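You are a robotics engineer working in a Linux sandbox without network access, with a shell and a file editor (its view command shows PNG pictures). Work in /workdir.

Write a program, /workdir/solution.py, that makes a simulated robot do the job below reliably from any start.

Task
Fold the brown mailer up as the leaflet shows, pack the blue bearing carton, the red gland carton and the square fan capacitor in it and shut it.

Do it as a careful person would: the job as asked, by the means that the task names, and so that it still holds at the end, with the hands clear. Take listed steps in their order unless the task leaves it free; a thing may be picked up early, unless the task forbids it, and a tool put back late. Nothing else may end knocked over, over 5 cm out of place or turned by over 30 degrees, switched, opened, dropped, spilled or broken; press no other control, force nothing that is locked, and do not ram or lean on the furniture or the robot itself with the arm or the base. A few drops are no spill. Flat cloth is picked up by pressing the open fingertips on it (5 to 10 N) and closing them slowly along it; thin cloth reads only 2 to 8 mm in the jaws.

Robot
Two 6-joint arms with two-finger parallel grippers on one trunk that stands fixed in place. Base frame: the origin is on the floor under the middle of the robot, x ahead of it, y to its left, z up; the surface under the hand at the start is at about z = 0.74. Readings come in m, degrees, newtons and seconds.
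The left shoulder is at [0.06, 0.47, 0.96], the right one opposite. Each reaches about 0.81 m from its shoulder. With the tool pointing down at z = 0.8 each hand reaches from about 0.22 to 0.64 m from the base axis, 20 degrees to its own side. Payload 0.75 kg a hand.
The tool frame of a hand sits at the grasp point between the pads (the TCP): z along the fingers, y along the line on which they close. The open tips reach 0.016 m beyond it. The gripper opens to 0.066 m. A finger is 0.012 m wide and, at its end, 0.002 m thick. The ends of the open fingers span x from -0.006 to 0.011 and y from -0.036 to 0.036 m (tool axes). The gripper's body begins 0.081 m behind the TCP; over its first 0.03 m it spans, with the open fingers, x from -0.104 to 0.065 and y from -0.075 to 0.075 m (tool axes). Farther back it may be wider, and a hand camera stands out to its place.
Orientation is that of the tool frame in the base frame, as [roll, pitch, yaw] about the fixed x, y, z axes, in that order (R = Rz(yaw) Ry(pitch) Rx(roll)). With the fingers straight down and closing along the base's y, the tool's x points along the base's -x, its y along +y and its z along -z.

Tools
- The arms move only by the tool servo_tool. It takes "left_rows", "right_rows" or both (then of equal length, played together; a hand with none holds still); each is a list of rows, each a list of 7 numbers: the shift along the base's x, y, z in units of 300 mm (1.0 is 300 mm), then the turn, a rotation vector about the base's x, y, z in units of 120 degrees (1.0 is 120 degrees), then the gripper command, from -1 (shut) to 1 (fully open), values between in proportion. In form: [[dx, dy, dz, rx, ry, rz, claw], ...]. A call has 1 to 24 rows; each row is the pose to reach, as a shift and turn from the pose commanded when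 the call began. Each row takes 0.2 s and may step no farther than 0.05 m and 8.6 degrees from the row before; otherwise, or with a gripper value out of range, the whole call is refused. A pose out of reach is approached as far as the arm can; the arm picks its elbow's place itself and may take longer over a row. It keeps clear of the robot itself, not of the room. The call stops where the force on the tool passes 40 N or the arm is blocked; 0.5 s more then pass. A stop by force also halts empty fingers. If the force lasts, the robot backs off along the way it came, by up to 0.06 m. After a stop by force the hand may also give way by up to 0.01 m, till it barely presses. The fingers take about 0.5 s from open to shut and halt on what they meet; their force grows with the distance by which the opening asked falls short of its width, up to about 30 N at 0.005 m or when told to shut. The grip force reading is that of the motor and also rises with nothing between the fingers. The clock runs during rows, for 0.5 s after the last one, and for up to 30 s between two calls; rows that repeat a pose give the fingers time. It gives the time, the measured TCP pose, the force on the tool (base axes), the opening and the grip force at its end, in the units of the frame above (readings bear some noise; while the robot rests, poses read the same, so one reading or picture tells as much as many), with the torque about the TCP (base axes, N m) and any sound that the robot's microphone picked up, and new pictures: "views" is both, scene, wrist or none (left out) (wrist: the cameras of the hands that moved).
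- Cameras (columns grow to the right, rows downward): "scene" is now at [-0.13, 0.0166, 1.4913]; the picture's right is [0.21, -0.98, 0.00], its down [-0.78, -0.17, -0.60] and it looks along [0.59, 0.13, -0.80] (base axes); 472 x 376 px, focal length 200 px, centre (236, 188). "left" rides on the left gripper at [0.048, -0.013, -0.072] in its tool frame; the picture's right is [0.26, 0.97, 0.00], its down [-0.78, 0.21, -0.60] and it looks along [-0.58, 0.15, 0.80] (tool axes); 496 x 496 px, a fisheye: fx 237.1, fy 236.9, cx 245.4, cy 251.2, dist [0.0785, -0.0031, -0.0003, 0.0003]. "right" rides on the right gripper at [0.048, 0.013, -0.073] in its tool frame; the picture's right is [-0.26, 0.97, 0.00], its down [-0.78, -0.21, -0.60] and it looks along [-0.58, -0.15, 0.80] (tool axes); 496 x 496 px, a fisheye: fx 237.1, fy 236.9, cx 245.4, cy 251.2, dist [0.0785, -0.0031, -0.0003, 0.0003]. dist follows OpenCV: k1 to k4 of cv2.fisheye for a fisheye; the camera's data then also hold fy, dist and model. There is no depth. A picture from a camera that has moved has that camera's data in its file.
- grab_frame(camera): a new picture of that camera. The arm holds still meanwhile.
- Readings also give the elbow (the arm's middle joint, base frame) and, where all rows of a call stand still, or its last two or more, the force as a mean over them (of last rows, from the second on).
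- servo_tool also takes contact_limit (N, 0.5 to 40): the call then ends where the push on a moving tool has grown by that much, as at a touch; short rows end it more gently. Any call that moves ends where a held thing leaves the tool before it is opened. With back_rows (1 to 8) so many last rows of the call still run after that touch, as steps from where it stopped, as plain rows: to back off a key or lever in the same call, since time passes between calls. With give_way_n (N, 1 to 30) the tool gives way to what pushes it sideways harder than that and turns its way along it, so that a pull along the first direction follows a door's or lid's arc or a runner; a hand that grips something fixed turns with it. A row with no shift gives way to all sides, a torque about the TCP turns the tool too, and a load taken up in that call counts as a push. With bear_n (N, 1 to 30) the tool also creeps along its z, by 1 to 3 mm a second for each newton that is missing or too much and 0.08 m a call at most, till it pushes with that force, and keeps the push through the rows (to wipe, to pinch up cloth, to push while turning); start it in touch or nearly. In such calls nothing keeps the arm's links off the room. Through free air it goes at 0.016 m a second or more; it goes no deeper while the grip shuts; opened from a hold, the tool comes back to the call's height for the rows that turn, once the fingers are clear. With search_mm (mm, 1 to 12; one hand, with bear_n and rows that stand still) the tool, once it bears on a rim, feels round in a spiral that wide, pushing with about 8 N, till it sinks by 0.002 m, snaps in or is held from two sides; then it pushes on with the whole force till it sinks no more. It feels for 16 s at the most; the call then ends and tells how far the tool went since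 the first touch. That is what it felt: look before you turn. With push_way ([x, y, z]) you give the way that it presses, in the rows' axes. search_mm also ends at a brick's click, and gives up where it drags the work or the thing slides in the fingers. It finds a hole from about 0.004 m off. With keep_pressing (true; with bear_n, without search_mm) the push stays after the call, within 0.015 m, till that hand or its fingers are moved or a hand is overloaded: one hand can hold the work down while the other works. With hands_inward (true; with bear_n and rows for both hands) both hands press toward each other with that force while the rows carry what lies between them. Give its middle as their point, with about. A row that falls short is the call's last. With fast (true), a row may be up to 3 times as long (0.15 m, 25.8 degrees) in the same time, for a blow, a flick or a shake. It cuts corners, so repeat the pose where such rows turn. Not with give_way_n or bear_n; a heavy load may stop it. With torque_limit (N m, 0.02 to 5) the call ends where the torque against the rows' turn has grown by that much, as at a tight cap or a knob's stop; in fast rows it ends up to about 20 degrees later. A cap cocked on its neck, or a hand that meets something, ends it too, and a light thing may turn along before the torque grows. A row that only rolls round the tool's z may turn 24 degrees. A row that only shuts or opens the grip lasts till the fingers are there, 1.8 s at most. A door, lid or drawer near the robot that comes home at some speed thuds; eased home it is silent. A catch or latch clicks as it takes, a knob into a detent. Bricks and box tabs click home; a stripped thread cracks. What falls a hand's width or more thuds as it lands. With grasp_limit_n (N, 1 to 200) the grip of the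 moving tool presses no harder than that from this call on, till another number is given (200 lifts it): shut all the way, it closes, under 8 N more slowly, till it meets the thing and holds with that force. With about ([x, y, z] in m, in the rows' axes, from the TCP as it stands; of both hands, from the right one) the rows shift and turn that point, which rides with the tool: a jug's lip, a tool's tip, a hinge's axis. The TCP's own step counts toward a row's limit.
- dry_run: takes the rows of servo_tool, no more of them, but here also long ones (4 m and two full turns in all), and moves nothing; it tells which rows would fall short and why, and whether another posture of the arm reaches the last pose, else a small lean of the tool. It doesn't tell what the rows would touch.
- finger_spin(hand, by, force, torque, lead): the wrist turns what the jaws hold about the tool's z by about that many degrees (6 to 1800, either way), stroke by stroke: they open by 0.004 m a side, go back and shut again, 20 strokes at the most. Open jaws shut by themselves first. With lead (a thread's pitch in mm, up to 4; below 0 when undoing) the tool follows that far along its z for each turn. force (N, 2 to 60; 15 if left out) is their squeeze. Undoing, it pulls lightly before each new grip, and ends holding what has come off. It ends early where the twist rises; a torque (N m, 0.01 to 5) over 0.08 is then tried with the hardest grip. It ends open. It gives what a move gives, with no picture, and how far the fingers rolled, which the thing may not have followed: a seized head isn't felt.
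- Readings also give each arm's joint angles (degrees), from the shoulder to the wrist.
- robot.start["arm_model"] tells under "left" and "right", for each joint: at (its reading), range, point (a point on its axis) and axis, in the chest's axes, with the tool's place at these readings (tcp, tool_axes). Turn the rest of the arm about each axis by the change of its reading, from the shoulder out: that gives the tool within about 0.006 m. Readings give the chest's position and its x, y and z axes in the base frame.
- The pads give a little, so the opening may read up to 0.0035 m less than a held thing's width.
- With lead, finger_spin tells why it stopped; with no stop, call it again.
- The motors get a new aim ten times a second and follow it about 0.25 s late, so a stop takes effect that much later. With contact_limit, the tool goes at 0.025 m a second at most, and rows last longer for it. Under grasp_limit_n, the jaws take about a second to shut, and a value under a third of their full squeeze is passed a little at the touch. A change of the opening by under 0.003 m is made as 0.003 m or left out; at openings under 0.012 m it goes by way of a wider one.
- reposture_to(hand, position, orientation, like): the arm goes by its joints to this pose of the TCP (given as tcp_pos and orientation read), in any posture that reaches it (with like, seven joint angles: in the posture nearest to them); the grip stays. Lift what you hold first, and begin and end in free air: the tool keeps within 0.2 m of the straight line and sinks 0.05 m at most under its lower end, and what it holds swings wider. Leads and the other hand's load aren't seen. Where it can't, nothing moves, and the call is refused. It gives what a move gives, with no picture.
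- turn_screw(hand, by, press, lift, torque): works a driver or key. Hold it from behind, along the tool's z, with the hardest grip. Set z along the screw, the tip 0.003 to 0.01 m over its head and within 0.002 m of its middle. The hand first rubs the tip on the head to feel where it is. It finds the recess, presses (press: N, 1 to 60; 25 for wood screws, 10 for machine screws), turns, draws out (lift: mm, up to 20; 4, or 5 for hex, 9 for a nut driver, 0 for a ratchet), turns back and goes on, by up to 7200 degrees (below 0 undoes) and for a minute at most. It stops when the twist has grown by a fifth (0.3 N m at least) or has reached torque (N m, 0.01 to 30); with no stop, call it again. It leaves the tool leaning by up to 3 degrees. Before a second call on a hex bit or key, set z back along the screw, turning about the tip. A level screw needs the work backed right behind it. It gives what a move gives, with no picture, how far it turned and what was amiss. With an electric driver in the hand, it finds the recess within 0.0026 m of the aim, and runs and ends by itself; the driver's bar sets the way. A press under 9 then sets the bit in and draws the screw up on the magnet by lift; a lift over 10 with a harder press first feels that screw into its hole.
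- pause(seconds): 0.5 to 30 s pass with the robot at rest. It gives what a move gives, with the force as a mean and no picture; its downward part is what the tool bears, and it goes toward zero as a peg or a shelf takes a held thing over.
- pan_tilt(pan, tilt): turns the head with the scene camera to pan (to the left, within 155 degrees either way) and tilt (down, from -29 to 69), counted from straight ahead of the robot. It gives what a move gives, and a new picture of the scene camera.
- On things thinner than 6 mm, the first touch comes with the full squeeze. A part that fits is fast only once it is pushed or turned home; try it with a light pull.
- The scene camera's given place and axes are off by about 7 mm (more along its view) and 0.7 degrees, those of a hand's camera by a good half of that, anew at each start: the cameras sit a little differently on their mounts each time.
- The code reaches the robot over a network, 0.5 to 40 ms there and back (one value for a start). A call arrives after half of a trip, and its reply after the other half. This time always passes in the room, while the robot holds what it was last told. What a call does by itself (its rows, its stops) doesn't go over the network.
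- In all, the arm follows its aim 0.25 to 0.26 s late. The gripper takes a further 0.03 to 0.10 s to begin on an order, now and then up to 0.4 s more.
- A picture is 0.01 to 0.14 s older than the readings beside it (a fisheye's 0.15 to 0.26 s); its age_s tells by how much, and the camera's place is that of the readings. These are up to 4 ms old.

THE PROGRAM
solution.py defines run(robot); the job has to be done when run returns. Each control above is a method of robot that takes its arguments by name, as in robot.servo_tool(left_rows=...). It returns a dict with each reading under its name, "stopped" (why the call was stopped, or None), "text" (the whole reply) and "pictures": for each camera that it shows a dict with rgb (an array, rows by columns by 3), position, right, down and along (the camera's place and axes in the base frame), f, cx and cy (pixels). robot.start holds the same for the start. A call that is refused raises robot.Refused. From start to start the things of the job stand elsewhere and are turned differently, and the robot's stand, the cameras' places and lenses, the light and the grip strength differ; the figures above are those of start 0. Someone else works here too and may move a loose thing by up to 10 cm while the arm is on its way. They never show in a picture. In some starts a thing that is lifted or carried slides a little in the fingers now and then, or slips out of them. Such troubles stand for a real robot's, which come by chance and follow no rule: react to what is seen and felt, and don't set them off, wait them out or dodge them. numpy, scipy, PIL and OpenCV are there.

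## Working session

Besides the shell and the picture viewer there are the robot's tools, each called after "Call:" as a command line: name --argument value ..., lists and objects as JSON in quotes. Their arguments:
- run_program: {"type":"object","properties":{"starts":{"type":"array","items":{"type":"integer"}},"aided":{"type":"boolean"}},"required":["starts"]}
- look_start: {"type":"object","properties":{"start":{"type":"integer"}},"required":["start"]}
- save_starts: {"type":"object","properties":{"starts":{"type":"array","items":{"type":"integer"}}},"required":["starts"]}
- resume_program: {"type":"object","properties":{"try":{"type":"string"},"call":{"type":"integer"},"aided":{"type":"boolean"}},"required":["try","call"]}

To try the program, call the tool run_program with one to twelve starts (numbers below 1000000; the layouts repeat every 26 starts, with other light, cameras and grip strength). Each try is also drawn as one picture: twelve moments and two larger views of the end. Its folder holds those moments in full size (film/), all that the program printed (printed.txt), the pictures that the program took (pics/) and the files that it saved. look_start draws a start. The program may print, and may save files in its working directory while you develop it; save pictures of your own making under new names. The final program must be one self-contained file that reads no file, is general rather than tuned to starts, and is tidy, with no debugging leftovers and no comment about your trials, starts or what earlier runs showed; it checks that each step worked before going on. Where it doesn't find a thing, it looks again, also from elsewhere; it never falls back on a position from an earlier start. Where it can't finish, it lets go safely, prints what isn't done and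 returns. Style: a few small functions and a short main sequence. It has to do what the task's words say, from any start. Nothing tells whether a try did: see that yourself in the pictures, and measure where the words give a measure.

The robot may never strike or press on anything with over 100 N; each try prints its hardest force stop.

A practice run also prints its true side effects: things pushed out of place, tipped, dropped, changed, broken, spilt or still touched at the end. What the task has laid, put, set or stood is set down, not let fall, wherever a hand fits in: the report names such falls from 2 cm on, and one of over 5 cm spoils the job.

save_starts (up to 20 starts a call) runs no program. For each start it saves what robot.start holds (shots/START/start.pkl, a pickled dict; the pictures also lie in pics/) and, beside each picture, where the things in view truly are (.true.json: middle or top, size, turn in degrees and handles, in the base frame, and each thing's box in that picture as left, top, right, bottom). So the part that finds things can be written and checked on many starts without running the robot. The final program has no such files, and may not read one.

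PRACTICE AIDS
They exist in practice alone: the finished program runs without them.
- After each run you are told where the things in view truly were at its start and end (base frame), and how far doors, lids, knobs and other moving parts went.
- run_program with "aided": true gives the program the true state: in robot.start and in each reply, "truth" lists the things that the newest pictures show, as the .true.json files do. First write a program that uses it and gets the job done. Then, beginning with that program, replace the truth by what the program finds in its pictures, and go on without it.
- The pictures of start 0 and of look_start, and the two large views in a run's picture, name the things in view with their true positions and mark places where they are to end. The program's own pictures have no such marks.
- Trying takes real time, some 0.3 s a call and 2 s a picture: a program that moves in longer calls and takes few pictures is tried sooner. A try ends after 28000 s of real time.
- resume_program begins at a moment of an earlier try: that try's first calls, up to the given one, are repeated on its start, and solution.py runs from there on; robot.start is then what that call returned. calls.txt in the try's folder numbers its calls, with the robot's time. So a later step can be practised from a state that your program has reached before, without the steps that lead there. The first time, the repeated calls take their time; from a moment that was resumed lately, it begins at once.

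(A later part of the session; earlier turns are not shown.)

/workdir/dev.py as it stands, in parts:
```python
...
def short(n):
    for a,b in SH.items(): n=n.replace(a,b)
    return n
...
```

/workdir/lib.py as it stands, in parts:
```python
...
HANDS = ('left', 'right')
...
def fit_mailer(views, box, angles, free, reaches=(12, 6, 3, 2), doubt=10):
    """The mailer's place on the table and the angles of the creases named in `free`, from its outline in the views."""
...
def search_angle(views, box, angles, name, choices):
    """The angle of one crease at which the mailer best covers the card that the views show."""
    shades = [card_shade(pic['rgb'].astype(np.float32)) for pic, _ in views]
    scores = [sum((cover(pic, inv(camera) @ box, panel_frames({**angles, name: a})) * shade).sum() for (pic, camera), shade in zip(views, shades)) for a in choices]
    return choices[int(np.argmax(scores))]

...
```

```bash
cd /workdir; ./lg 051 'MARK s4' | grep -v '^shut [0-9]\|^tipped' | sed 's/[LR]inner=1[0-9]\.[0-9] *//g; s/[LR]backE=-[0-9]\.[0-9] *//g'
```

```text
== runs/051_start0/log.txt
MARK s4 call 262 t 343.7
look l n 123 moved 1.0 [387.9   1.6  -0.4] err [0.9 5.6 0.6] 
look r n 121 moved 2.1 [387.7   0.5   0.2] err [0.7 4.5 0.2] LfrontE=10/14.3
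   F 387.9 r[ -4. -19.  20.]
look l r n 399 moved 4.5 [389.2   4.   -0.3] err [1.2 5.  0.7] LfrontE=14/14.3 RfrontE=16/15.0
pinch 2.6 2.0
   F 421.0 r[-13. -15.  21.]
over L [-13.3  98.6  23.5] 3.2 R [-13.  -99.4  23.9] 3.2 ([0.395, -0.001, 0.741], -1.0, 0) LfrontE=-60.6 RfrontE=-61.0 front=158.0
look l r n 206 moved 9.3 [397.5   7.   -0.6] err [0.5 6.  0.4] LfrontE=-6/-20.8 RfrontE=-6/-21.2 front=85/?
free L [-59.4 154.6  90.9] 25.8 R [ -61.  -159.7   91. ] 25.8 ([0.397, 0.001, 0.741], -1.0, 0) LfrontE=-20.8 RfrontE=-21.2 
MARK s5 call 324 t 437.3
look l r n 580 moved 2.3 [398.4   4.9  -0.7] err [1.4 3.9 0.3] back=69/? LfrontE=-6/-20.8 RfrontE=-6/-21.2
pinch 2.0
look l r n 304 moved 2.6 [396.8   3.8  -0.2] err [0.8 3.8 0.8] LfrontE=-6/-20.9 RfrontE=-6/-21.3
swept L [42.4 57.2 37.8] 0.0 R [ 57.1 -85.4  46.8] 2.0 ([0.395, -0.002, 0.741], 0.0, 0) LbackE=168.6 back=87.6 LfrontE=-20.9
pinch L [-55.   62.4  24.9] 6.4 R [ 58.5 -88.   46.6] 2.0 ([0.396, -0.005, 0.741], 0.0, 0) LfrontE=172.0 front=90.4 LbackE=86.8 back=87.7
look l r n 397 moved 3.6 [397.5   0.7  -0.5] err [0.5 3.7 0.5] LbackE=93/? RfrontE=-6/-21.4
ears L [-63.2 206.3 130. ] 49.9 R [ 57.8 -84.2  46.7] 2.0 ([0.397, -0.003, 0.741], -1.0, 0) back=88.0 RfrontE=-21.4 front=83.6
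pinch 17.1
shut L [-12.9  91.1  35.5] 17.1 R [ 58.  -85.1  46.5] 2.0 ([0.395, -0.005, 0.741], 0.0, 0) Ltop=91.1 Linner=72.6 Louter=89.0 back=87.7
rock9 L [-13.3  94.1  37.8] 9.9 R [ 58.  -85.   46.5] 2.0 ([0.395, -0.005, 0.742], 0.0, 0) Ltop=67.2 Linner=112.7 Louter=90.0 back=87.4
   !! 523.0 ['heard: click, click']
rock-7 L [-15.6  96.   36.3] 9.3 R [ 56.5 -83.5  46.7] 2.0 ([0.394, -0.004, 0.741], 0.0, 0) Ltop=80.1 Linner=100.2 Louter=90.4 back=87.5
MARK s6 call 388 t 524.0
look l r n 312 moved 4.0 [394.7   0.3   0.3] err [0.7 5.3 0.3] Linner=90/100.2 RfrontE=-6/-21.4 Ltop=90/80.1
swept L [-10.8  95.1  36.5] 9.3 R [ 41.7 -56.8  34.5] 0.0 ([0.393, -0.005, 0.741], -1.0, 0) RbackE=168.9 Ltop=80.2 Linner=100.2 Louter=90.4 back=87.6 
pinch L [-10.6  94.8  36.5] 9.3 R [-56.5 -60.4  24.8] 8.1 ([0.394, -0.005, 0.741], 0.0, 0) RfrontE=172.0 Ltop=80.2 Linner=100.1 Louter=90.4 front=86.3 RbackE=87.1
wild {'right back ear': 110}
look l r n 395 moved 2.2 [395.3  -1.2   0.7] err [1.3 4.8 0.7] Linner=90/100.0 RbackE=86/? Ltop=90/80.3
ears L [-11.1  95.9  36.1] 9.3 R [ -63.4 -198.3  130.3] 49.9 ([0.394, -0.006, 0.741], 0.0, 0) Ltop=80.3 Linner=100.0 Louter=90.4 front=86.6 back=87.7 
   !! 590.6 [' 3 (right hand): the held thing left the tool']
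pinch 17.7
shut L [-10.4  96.1  36.3] 9.3 R [-13.8 -90.5  36.4] 17.7 ([0.395, -0.006, 0.742], 0.0, 0) Ltop=80.3 Rtop=97.7 Linner=100.0 Louter=90.4 Router=89.1 Rinner=63.5 
rock9 L [-10.3  95.8  36.5] 9.3 R [-14.7 -94.3  37.7] 9.9 ([0.395, -0.006, 0.742], 0.0, 0) Ltop=80.3 Rtop=72.2 Linner=100.1 Louter=90.4 Rinner=107.9 Router=89.9 
   !! 604.0 ['heard: click, click']
rock-7 L [-10.2  95.7  36.8] 9.0 R [-16.8 -95.5  36.4] 9.3 ([0.394, -0.006, 0.742], -1.0, 0) Ltop=80.3 Rtop=81.0 Linner=100.1 Louter=90.4 Rinner=99.3 Router=90.4 
MARK s7 call 446 t 605.0
look l r n 702 moved 5.3 [363.4  -2.2  -0.9] err [1.4 3.8 0.1] Linner=90/95.5 Ltop=90/83.9 lid=2/0.1
tray L [-65.1 199.5 136.7] 0.0 R [ -60.9 -199.7  131.1] 0.0 ([0.362, -0.006, 0.741], -1.0, 0) Rtop=89.5 Ltop=83.9 Router=89.6 Rinner=89.9 Louter=89.6 Linner=95.5 front=89.4 
MARK s8 call 467 t 630.8
== runs/051_start3/log.txt
MARK s4 call 250 t 317.2
look l n 114 moved 0.7 [385.8   0.6  -0.1] err [-1.2 -3.4 -0.1] 
   F 337.3 l[-5. 19. 25.]
look r n 98 moved 6.9 [387.   -5.4   0.4] err [-1.  -5.4 -0.6] back=76/69.7
look l r n 356 moved 11.0 [389.4   4.2  -0.3] err [-0.6 -2.8 -0.3] LfrontE=11/13.8 RfrontE=12/13.8
pinch 1.8 1.8
   F 392.7 l[-14.  15.  20.] r[-13. -15.  21.]
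over L [-14.6  98.7  22. ] 2.8 R [-12.7 -99.7  23. ] 3.2 ([0.397, 0.008, 0.741], 1.0, 0) RfrontE=-59.7 LfrontE=-59.8 front=157.6
look l r n 188 moved 9.1 [397.4   1.7   0.2] err [-0.6 -6.3  0.2] LfrontE=-6/-20.6 RfrontE=-6/-20.5 front=84/?
free L [-58.8 160.8  92.4] 25.8 R [ -59.3 -155.6   90.1] 25.8 ([0.398, 0.008, 0.741], 0.0, 0) RfrontE=-20.5 LfrontE=-20.6 
MARK s5 call 314 t 408.9
look l r n 539 moved 2.3 [397.5   4.    0.1] err [-0.5 -4.   0.1] back=67/? LfrontE=-6/-20.6 RfrontE=-6/-20.5
pinch 1.8
look l r n 263 moved 3.2 [395.9   2.1   0.6] err [-1.1 -3.9 -0.4] LfrontE=-6/-20.7 RfrontE=-6/-20.6
swept L [42.6 58.4 35.1] 0.0 R [ 58.5 -85.7  45.4] 1.8 ([0.396, 0.005, 0.742], 1.0, 0) LbackE=168.1 back=87.3 LfrontE=-20.7
pinch L [-55.4  62.4  24. ] 7.0 R [ 58.5 -87.4  45.2] 1.8 ([0.396, 0.003, 0.742], 1.0, 0) LfrontE=172.0 front=89.7 LbackE=86.6 back=87.6
look l r n 386 moved 2.6 [397.1   0.3   0.3] err [-0.9 -3.7  0.3] LbackE=83/? RfrontE=-6/-20.7
ears L [-65.7 202.5 130.2] 50.2 R [ 57.4 -85.2  45.2] 1.8 ([0.398, 0.004, 0.741], 0.0, 0) back=87.7 RfrontE=-20.7 front=84.0 LfrontE=86.9
pinch 17.6
shut L [-12.7  92.9  33.1] 17.6 R [ 56.  -84.1  45.2] 1.8 ([0.396, 0.005, 0.742], 1.0, 0) Ltop=91.0 Linner=72.7 Louter=89.0 back=87.6
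rock9 L [-12.3  96.3  35.2] 10.0 R [ 56.2 -84.2  45.3] 1.8 ([0.396, 0.005, 0.742], 1.0, 0) Ltop=68.9 Linner=111.1 Louter=90.0 back=87.5
   !! 495.7 ['heard: click, click']
rock-7 L [-14.4  97.6  33.9] 9.2 R [ 54.9 -83.2  45.2] 1.8 ([0.394, 0.006, 0.741], 1.0, 0) Ltop=80.3 Linner=100.1 Louter=90.4 back=87.6
MARK s6 call 380 t 496.8
look l r n 303 moved 4.3 [393.5   2.1   0.5] err [-0.5 -3.9 -0.5] Linner=90/100.1 RfrontE=-6/-20.8 Ltop=90/80.3
swept L [-10.3  95.5  33.9] 9.4 R [ 42.2 -56.9  34.8] 0.0 ([0.394, 0.005, 0.741], 1.0, 0) RbackE=167.4 Ltop=80.3 Linner=100.1 Louter=90.4 back=87.7
pinch L [-9.5 95.6 34.1] 9.4 R [-54.2 -61.5  25.4] 8.2 ([0.395, 0.005, 0.741], 1.0, 0) RfrontE=172.0 Ltop=80.3 Linner=100.0 Louter=90.4 front=86.3 RbackE=86.1
look l r n 379 moved 3.2 [395.6   1.9   1.2] err [-0.4 -3.1 -0.8] Linner=90/99.9 RbackE=91/? Ltop=90/80.5
ears L [-10.4  95.4  34. ] 9.4 R [ -64.2 -202.4  130.7] 50.4 ([0.396, 0.005, 0.741], 2.0, 0) Ltop=80.5 Linner=99.9 Louter=90.4 front=86.7 back=87.8 
pinch 18.4
shut L [-9.5 97.  33.9] 9.4 R [-10.3 -89.9  36. ] 18.4 ([0.396, 0.007, 0.741], 1.0, 0) Rtop=99.1 Ltop=80.6 Linner=99.8 Louter=90.4 Router=89.9 Rinner=60.6 
rock9 L [-9.5 97.  33.9] 9.4 R [-10.3 -94.2  39.2] 9.8 ([0.396, 0.007, 0.741], 1.0, 0) Rtop=69.1 Ltop=80.6 Linner=99.8 Louter=90.4 Rinner=110.9 Router=90.0 
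   !! 575.5 ['heard: click, click']
rock-7 L [-9.7 96.6 33.8] 9.4 R [-12.3 -95.5  37.7] 9.2 ([0.395, 0.006, 0.741], 0.0, 0) Rtop=80.9 Ltop=80.6 Linner=99.8 Louter=90.4 Rinner=99.5 Router=90.4 
MARK s7 call 437 t 576.5
look l r n 680 moved 3.2 [361.4   2.4  -0.3] err [-0.6 -3.6 -0.3] Linner=90/97.5 Ltop=90/81.8 lid=1/-0.2
tray L [-65.3 198.2 132. ] 0.0 R [ -59.6 -202.4  133.8] 0.0 ([0.362, 0.006, 0.741], 0.0, 0) Ltop=81.8 Rtop=91.5 Louter=89.6 Router=89.6 Linner=97.5 Rinner=87.9 front=89.4
MARK s8 call 458 t 602.2
== runs/051_start7/log.txt
MARK s4 call 262 t 333.0
look l n 116 moved 0.9 [387.7  -0.3  -0.7] err [ 2.7  1.7 -0.7] Linner=16/0.2
look r n 111 moved 9.4 [390.2  -9.1  -0.5] err [ 3.2 -0.1 -0.5] Linner=16/0.2 back=76/71.7
look l r n 281 moved 3.3 [392.   -6.5  -0.6] err [3.  1.5 0.4] Linner=16/0.2 LfrontE=14/13.7 RfrontE=16/14.2
pinch 1.9 3.2
over L [-13.4  96.5  24.9] 3.2 R [ -13.  -100.3   21. ] 2.6 ([0.395, -0.011, 0.741], -2.0, 0) LfrontE=-59.6 RfrontE=-59.1 front=157.5
look l r n 173 moved 8.4 [398.8  -9.9  -1.1] err [ 2.8  3.1 -0.1] Linner=16/0.2 LfrontE=-6/-21.0 RfrontE=-6/-20.1 front=85/?
free L [-58.2 159.   93.2] 25.9 R [ -57.7 -155.4   90.5] 25.9 ([0.396, -0.013, 0.741], -1.0, 0) RfrontE=-20.1 LfrontE=-21.0 
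MARK s5 call 326 t 429.6
look l r n 408 moved 2.6 [399.7 -11.9  -0.9] err [3.7 1.1 0.1] Linner=16/0.2 back=69/? LfrontE=-6/-21.0 RfrontE=-6/-20.1
pinch 2.2
look l r n 203 moved 3.8 [397.2 -14.1  -1.2] err [ 1.2 -0.1 -0.2] LfrontE=-6/-21.1 RfrontE=-6/-20.1
swept L [42.8 57.7 35.4] 0.0 R [ 59.8 -84.4  46.2] 2.2 ([0.395, -0.015, 0.741], 0.0, 0) LbackE=168.8 back=87.7 LfrontE=-21.1
pinch L [-54.6  60.8  24.2] 7.0 R [ 61.  -87.   46.2] 2.2 ([0.396, -0.018, 0.741], 0.0, 0) LfrontE=172.0 front=89.3 LbackE=86.6 back=88.1
look l r n 280 moved 3.4 [400.1 -15.3  -1. ] err [ 3.1  0.7 -0. ] Linner=16/0.1 LbackE=93/? RfrontE=-6/-20.2
ears L [-62.6 203.  130.9] 50.2 R [ 56.8 -85.6  46.2] 2.2 ([0.397, -0.016, 0.741], -1.0, 0) back=88.4 RfrontE=-20.2 front=83.8
pinch 1.9
shut L [-12.5  96.3  28.2] 1.9 R [ 55.9 -84.5  46.1] 2.2 ([0.396, -0.016, 0.741], -1.0, 0) LfrontE=88.9 LbackE=86.5 back=88.2 front=81.7
rock9 L [-13.5  96.8  21.4] 4.5 R [ 54.  -82.5  46.1] 2.2 ([0.392, -0.014, 0.742], 0.0, 0) LbackE=86.5 back=87.8 front=89.5
rock-7 L [-14.8  95.7  23.2] 2.9 R [ 54.1 -83.2  46.1] 2.2 ([0.392, -0.015, 0.742], 0.0, 1) LfrontE=91.3 LbackE=86.5 back=87.3 front=89.2
rock9 L [-14.4  97.   21.6] 4.5 R [ 53.5 -82.6  46.2] 2.2 ([0.391, -0.014, 0.742], 0.0, 1) LfrontE=88.7 LbackE=86.5 back=87.9 front=89.0
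rock-7 L [-14.7  95.5  22.4] 2.9 R [ 54.  -83.2  46.1] 2.2 ([0.392, -0.015, 0.742], 0.0, 0) LfrontE=91.4 LbackE=86.5 back=87.4 front=89.0
rock9 L [-14.3  97.6  21.8] 4.2 R [ 53.1 -82.3  46.1] 2.2 ([0.391, -0.014, 0.743], -1.0, 1) LfrontE=88.6 LbackE=86.5 back=88.3 front=88.8
rock-7 L [-14.9  95.4  22.2] 2.9 R [ 54.3 -83.5  45.9] 2.2 ([0.392, -0.015, 0.742], 0.0, 1) LfrontE=91.3 LbackE=86.5 back=87.5 front=89.0
rock9 L [-14.8  97.7  21.4] 4.2 R [ 53.4 -82.4  46.1] 2.2 ([0.392, -0.014, 0.742], -1.0, 1) LfrontE=88.4 LbackE=86.5 back=88.1 front=88.5
rock-7 L [-15.3  95.4  21.9] 2.9 R [ 54.2 -83.3  46.1] 2.2 ([0.392, -0.015, 0.742], 0.0, 0) LfrontE=91.3 LbackE=86.5 back=87.5 front=88.6
rock9 L [-14.7  97.1  21.6] 4.2 R [ 53.6 -82.7  46.2] 2.2 ([0.392, -0.014, 0.742], -1.0, 1) LfrontE=88.5 LbackE=86.5 back=88.0 front=87.4
rock-7 L [-15.7  95.7  22.9] 2.9 R [ 53.9 -83.4  46. ] 2.2 ([0.392, -0.015, 0.742], 0.0, 1) LfrontE=91.3 LbackE=86.5 back=87.5 front=87.6
Stopped because the tabs of the left side would not click in. Not done: fold the left side, fold the right side, seat the side walls
```

```bash
cd /workdir && ./lg 051_start7 'MARK s2' 'MARK s4'; ./lg 051_start0 'MARK s2' 'MARK s4'; grep -h -A1 '^shut [0-9]' runs/04[67]*/log.txt runs/046*/printed.txt runs/051*/log.txt | grep -h '^shut\|^tipped' | awk '{print $1,$2}' | paste - - | awk '{printf "%s/%s ",$2,$4}'
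```

```text
== runs/051_start7/log.txt
MARK s2 call 144 t 166.2
look l n 121 moved 0.6 [353.8   2.7   0.5] err [ 2.8  0.7 -0.5] 
shut 51.5 [  1.9 176.5   2.9] [  2.5 228.    2.1]
tipped 51.5 [  1.9 176.5   2.9] [  2.5 228.    2.1] [1.2, 2.9, 22.9]
look r n 141 moved 0.8 [354.4   2.8   0.6] err [ 3.4  0.8 -0.4] Linner=16/0.2
shut 62.4 [ -1.1 166.5   2.9] [ -0.6 228.9   1.3]
   F 205.0 r[ -8. -17.  25.]
tipped 58.2 [ -1.1 168.9   3.7] [ -1.4 211.7  43.2] [-8.0, -16.6, 24.7]
MARK s3 call 179 t 213.1
look l n 101 moved 3.8 [353.6   6.3   0.7] err [ 1.6  1.3 -0.3] Linner=16/0.2
shut 63.4 [79.4 84.9  3.1] [ 78.4 148.3   0.8]
tipped 59.5 [79.2 85.6  3.8] [ 77.9 137.7  32.5] [-1.8, 13.0, 19.6]
look r n 116 moved 3.8 [354.    3.4   1.2] err [2.  0.4 0.2] Linner=16/0.2
shut 62.7 [80.1 84.5  2.9] [ 79.2 147.2   0.6]
tipped 59.2 [79.2 84.7  3.7] [ 77.7 136.6  32.1] [-1.7, -12.7, 20.3]
look l r n 410 moved 2.9 [355.    5.8   1.4] err [ 3.  -0.2  0.4] Linner=16/0.2 LbackE=14/13.5 RbackE=14/13.3
pinch 1.9 1.9
over L [ 24.5 102.6  27. ] 2.6 R [  22.9 -103.    27. ] 2.9 ([0.351, 0.006, 0.743], 0.0, 1) RbackE=-34.1 LbackE=-33.8 Rinner=17.8
look l r n 605 moved 11.5 [345.5   5.2   0.1] err [2.5 0.2 0.1] Linner=16/0.2 back=76/?
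free L [ 57.9 167.3  81.5] 25.9 R [  62.5 -162.7   81.2] 25.9 ([0.343, 0.005, 0.741], 0.0, 0) RbackE=-5.9 LbackE=-3.7 Rinner=17.8
look l r n 73 moved 2.6 [346.3   7.4   0.3] err [3.3 2.4 0.3] Linner=16/0.2
look l r n 214 moved 2.9 [388.2  -0.9  -0.6] err [ 3.2  1.1 -0.6] Linner=16/0.2
MARK s4 call 262 t 333.0
== runs/051_start0/log.txt
MARK s2 call 136 t 160.5
look l n 130 moved 1.5 [369.2   0.4   0.6] err [-0.8  4.4  0.6] 
shut 62.6 [  0.2 166.9   2.6] [  0.4 229.5   0.7]
   F 180.2 l[-6. 16. 23.]
tipped 59.4 [  0.4 167.8   3.7] [  0.5 212.   43.3] [-6.3, 15.6, 22.9]
look r n 111 moved 1.9 [370.9  -0.2   0.6] err [0.9 4.8 0.6] 
shut 62.3 [  2.  167.2   2.4] [  2.3 229.5   1. ]
   F 208.3 r[ -4. -18.  23.]
tipped 60.6 [  1.5 166.1   3.6] [  1.  211.2  44.1] [-3.8, -17.7, 22.9]
MARK s3 call 177 t 216.3
look l n 111 moved 3.8 [371.1   2.5  -0.1] err [ 0.1  6.5 -0.1] 
shut 62.3 [80.7 84.9  2.3] [ 79.9 147.2   0.2]
tipped 59.4 [80.5 84.3  3.3] [ 79.  136.3  31.9] [-2.0, 13.1, 19.0]
look r n 110 moved 5.0 [370.2  -1.9   0.2] err [0.2 4.1 0.2] 
shut 61.5 [80.6 87.   3.1] [ 79.1 148.4   0.6]
tipped 58.9 [80.2 86.6  3.7] [ 78.4 138.5  31.5] [-1.7, -15.7, 20.7]
look l r n 506 moved 2.4 [370.1   0.4   0.2] err [0.1 4.4 1.2] LbackE=13/12.9 RbackE=14/12.9
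pinch 2.9 4.1
over L [ 19.6 104.6  23.3] 2.9 R [  21.9 -101.3   27.8] 3.2 ([0.364, 0.003, 0.742], -1.0, 1) RbackE=-33.5 LbackE=-34.5 Rinner=14.3 Linner=16.6 back=149.4
look l r n 671 moved 14.6 [357.7   5.8  -0.5] err [-0.3  2.8  0.5] back=76/?
free L [ 61.1 159.3  80.2] 25.8 R [  62.7 -170.6   79.8] 25.8 ([0.358, 0.003, 0.741], -1.0, 0) LbackE=-5.8 RbackE=-6.2 Rinner=14.2 Linner=16.5
look l r n 89 moved 2.5 [358.2   8.3  -0.5] err [0.2 5.3 0.5] 
look l r n 332 moved 2.6 [387.8   1.   -0.1] err [0.8 5.  0.9] 
MARK s4 call 262 t 343.7
61.5/61.5 58.3/64.1 57.7/64.4 60.9/63.2 60.0/61.6 62.6/60.9 61.2/61.9 58.8/62.6 56.0/62.6 58.8/62.0 62.0/60.2 61.8/57.8 61.4/57.6 61.6/62.2 58.2/62.7 60.8/62.7 57.9/61.4 57.9/62.1 56.3/61.8 58.2/63.0 55.7/61.2 61.5/61.5 58.9/60.0 57.7/63.5 56.8/61.2 51.9/62.3 61.2/62.6 58.8/63.7 55.3/60.5 53.6/60.5 62.4/60.8 63.4/58.9 62.1/58.2 63.4/53.4 63.4/59.5 62.6/62.3 62.3/59.4 61.5/58.9 64.4/57.7 63.5/64.8 61.8/61.2 57.8/64.0 56.2/61.4 57.2/62.0 62.0/53.2 51.5/51.5 62.4/63.4 59.5/62.7 59.2/60.5 53.4/63.0 58.6/ 
```

```bash
cd /workdir
cat > ev2.py <<'EOF'
import glob,pickle,sys,numpy as np,lib,dev
from lib import *
def load(f):
    views,prior,a,k,T,box,arms,who=pickle.load(open(f,'rb'))
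    return {h:({**p,'rgb':p['rgb'].astype(np.float32)},C) for h,(p,C) in views.items()},prior,a,k,T,box,arms,who
if __name__=='__main__':
  for f in sorted(glob.glob('runs/051*/look_*.pkl')):
    V,(b0,A),a,k,T,box,arms,who=load(f)
    if who!='pry_up' or 'left inner' not in A: continue
    hand=[h for h in HANDS if h not in a[0]][0]
    for name in [n for n in A if n.startswith(hand) and A[n]>5][-1:]:
        B,an,n=fit_mailer([V[hand]],box,A,[name])
        B2,an2,n2=fit_mailer([V[hand]],box,{**A,name:8},[name])
        print(f[5:],hand,name,round(an[name]),round(an2[name]),search_angle([V[hand]],box,A,name,(A[name],0)),T.get(dev.short(name)))
EOF
python3 ev2.py
```

```text
051_start0/look_007.pkl left left inner 16 16 15.7 16.6
051_start0/look_008.pkl right right inner 15 15 15.7 14.3
051_start0/look_009.pkl left left back ear 13 13 10.180000000000001 None
051_start0/look_014.pkl right right inner 14 14 15.7 14.2
051_start0/look_015.pkl left left front ear 18 18 10.180000000000001 14.3
051_start3/look_007.pkl left left inner 18 18 15.7 17.1
051_start3/look_008.pkl right right inner 17 17 15.7 17.5
051_start3/look_009.pkl left left back ear 13 13 10.180000000000001 None
051_start3/look_014.pkl right right inner 18 18 15.7 17.5
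051_start3/look_015.pkl left left front ear 17 17 10.180000000000001 13.8
051_start7/look_005.pkl left left inner 1 1 0 0.2
051_start7/look_006.pkl right right inner 18 17 15.7 17.8
051_start7/look_007.pkl left left back ear 14 14 10.180000000000001 None
051_start7/look_012.pkl right right inner 17 17 15.7 17.7
051_start7/look_013.pkl left left front ear 19 19 10.180000000000001 13.7
```

```bash
cd /workdir && wc -l lib.py job.py dev.py fake.py && cat dev.py && cat solution.py
```

```text
  626 lib.py
  700 job.py
   93 dev.py
  100 fake.py
 1519 total
import pickle, glob, os, traceback, numpy as np
from lib import *
np.set_printoptions(suppress=True,precision=1,linewidth=200)
class Rec:
    """wraps the robot: counts calls, keeps a log"""
    def __init__(s,robot,n=0): s._r=robot; s.n=n; s.start=robot.start; s.Refused=robot.Refused; s.log=[]; s.truth=None
    def __getattr__(s,k):
        f=getattr(s._r,k)
        def g(**a):
            r=f(**a); s.n+=1
            if r.get('truth'): s.truth=r['truth']
            return r
        return g
def key(r): return (round(r['t'],1),tuple(r['left_joint angles']),tuple(r['right_joint angles']))
def mark(c,name):
    rob=c.robot; c.take(rob.pause(seconds=.5)); c.robot=None
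    pickle.dump((key(c.reply),rob.n,c),open(f'ck_{name}.pkl','wb')); c.robot=rob
    print('MARK',name,'call',rob.n,'t',c.reply['t'])
def begin(robot):
    if robot.start['t']<0.01: return Cell(Rec(robot)),None
    best=[]; me=key(robot.start)
    for f in glob.glob('/workdir/runs/*/ck_*.pkl'):
        if os.path.getmtime(f)<os.path.getmtime('/workdir/job_046.py'): continue
        k,n,c=pickle.load(open(f,'rb')); best.append((abs(k[0]-me[0])+abs(np.subtract(k[1]+k[2],me[1]+me[2])).max(),f,n,c))
    d,f,n,c=min(best,key=lambda b:b[0])
    assert d<6,(d,f)
    c.robot=Rec(robot,n); c.take(robot.start); print('resumed',f,d); return c,os.path.basename(f)[3:-4]
SH={'brown mailer ':'','left ':'L','right ':'R',' wall':'',' ear':'E','lid wing':'wing',' flap':'','wall ':''}
def truth(c):
    out={}
    for t in c.robot.truth or []:
        n=t['name']
        if 'now' in t:
            for a,b in SH.items(): n=n.replace(a,b)
            out[n]=t['now']
        elif n=='brown mailer': out['box']=(t['centre'],t['yaw']+90,t['tilt'])
    return out
def tipof(c,h): return apply(inv(c.box)@c.arms[h].pose,TIP)
def snap(c,tag,cams=('scene',)):
    T={}; pics={}
    for cam in cams:
        pics[cam]=(c.bare_view if tag=='item' else c.view)(cam); T.update(truth(c))
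    c.nsnap=getattr(c,'nsnap',0)+1
    pickle.dump((pics,c.box,{h:(a.pose,a.width) for h,a in c.arms.items()},T,dict(c.angles)),open(f'snap_{c.nsnap:03d}_{tag}.pkl','wb'))
    print(tag,'L',tipof(c,'left'),round(c.arms['left'].width,1),'R',tipof(c,'right'),round(c.arms['right'].width,1),' '.join(f'{k}={v}' for k,v in T.items() if k=='box' or abs(v)>1))
    return T
_take=Cell.take
def take(self,reply):
    _take(self,reply)
    odd=[l[:150] for l in reply['text'].split('\n') if 'out of reach' in l or l.startswith('stopped') or 'sound' in l or 'hear' in l]
    if odd: print('   !!',reply['t'],odd)
    big={h[0]:np.r_[reply[h+'_contact_force']].round() for h in HANDS if norm(reply[h+'_contact_force'])>LOUD[0]}
    if big and 'grab' not in reply['text'][:40]: print('   F',reply['t'],*[f'{k}{v}' for k,v in big.items()])
LOUD=[28]
Cell.take=take
_look=Cell.look
def short(n):
    for a,b in SH.items(): n=n.replace(a,b)
    return n
def look(c,*a,**k):
    prior=(c.box,dict(c.angles)); views={}; T={}
    for h in ('scene',*HANDS):
        pic,cam=c.view(h); views[h]=({**pic,'rgb':np.clip(pic['rgb'],0,255).astype(np.uint8)},cam); T.update(truth(c))
    c.view=lambda h:({**views[h][0],'rgb':views[h][0]['rgb'].astype(np.float32)},views[h][1])
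    d=_look(c,*a,**k); del c.view
    c.nlook=getattr(c,'nlook',0)+1
    pickle.dump((views,prior,a,k,dict(T),c.box,{h:(x.pose,x.width) for h,x in c.arms.items()},traceback.extract_stack()[-2].name),open(f'look_{c.nlook:03d}.pkl','wb'))
    b=T.pop('box',None)
    e=np.r_[c.box[:2,3]-np.array(b[0][:2])*1000,yaw_of(c.box)-b[1]] if b else ''
    say('look',*[h[0] for h in (a[0] if a else ())],'n',getattr(c,'count',0),'moved',d,np.r_[c.box[:2,3],yaw_of(c.box)],'err',e,' '.join(f'{short(n)}={v:.0f}/{T.get(short(n),"?")}' for n,v in c.angles.items() if abs(v-T.get(short(n),v))>4 or n in [*(a[1] if len(a)>1 else ()),*k.get('search',())]))
    return d
Cell.look=look
def item_truth(c,name):
    for t in c.robot.truth or []:
        if t['name']==name: return np.r_[np.array(t['centre'])*1000,t['yaw'],t['tilt']]

OLD={'inner':3,'back':4,'walls':5,'leftside':6,'sides':7,'tray':8,'red':11,'tucked':12,'led':13,'step1':1,'step2':2}
def resume(robot,steps):
    import dev
    c,at=dev.begin(robot)
    k=0 if not at else OLD[at] if at in OLD else int(at[1:])
    return c,steps[k:int(os.environ.get('UNTIL',UNTIL[0]))]
UNTIL=[8]

import builtins, sys
_print=builtins.print
def quiet(*a,**k):
    with open('log.txt','a') as f: _print(*a,file=f)
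    if str(a[0]).startswith('Stopped'): _print(*a)
_begin=begin
def begin(robot):
    builtins.print=quiet
    return _begin(robot)
import sys; sys.path.insert(0,'/workdir')
from job import *
```

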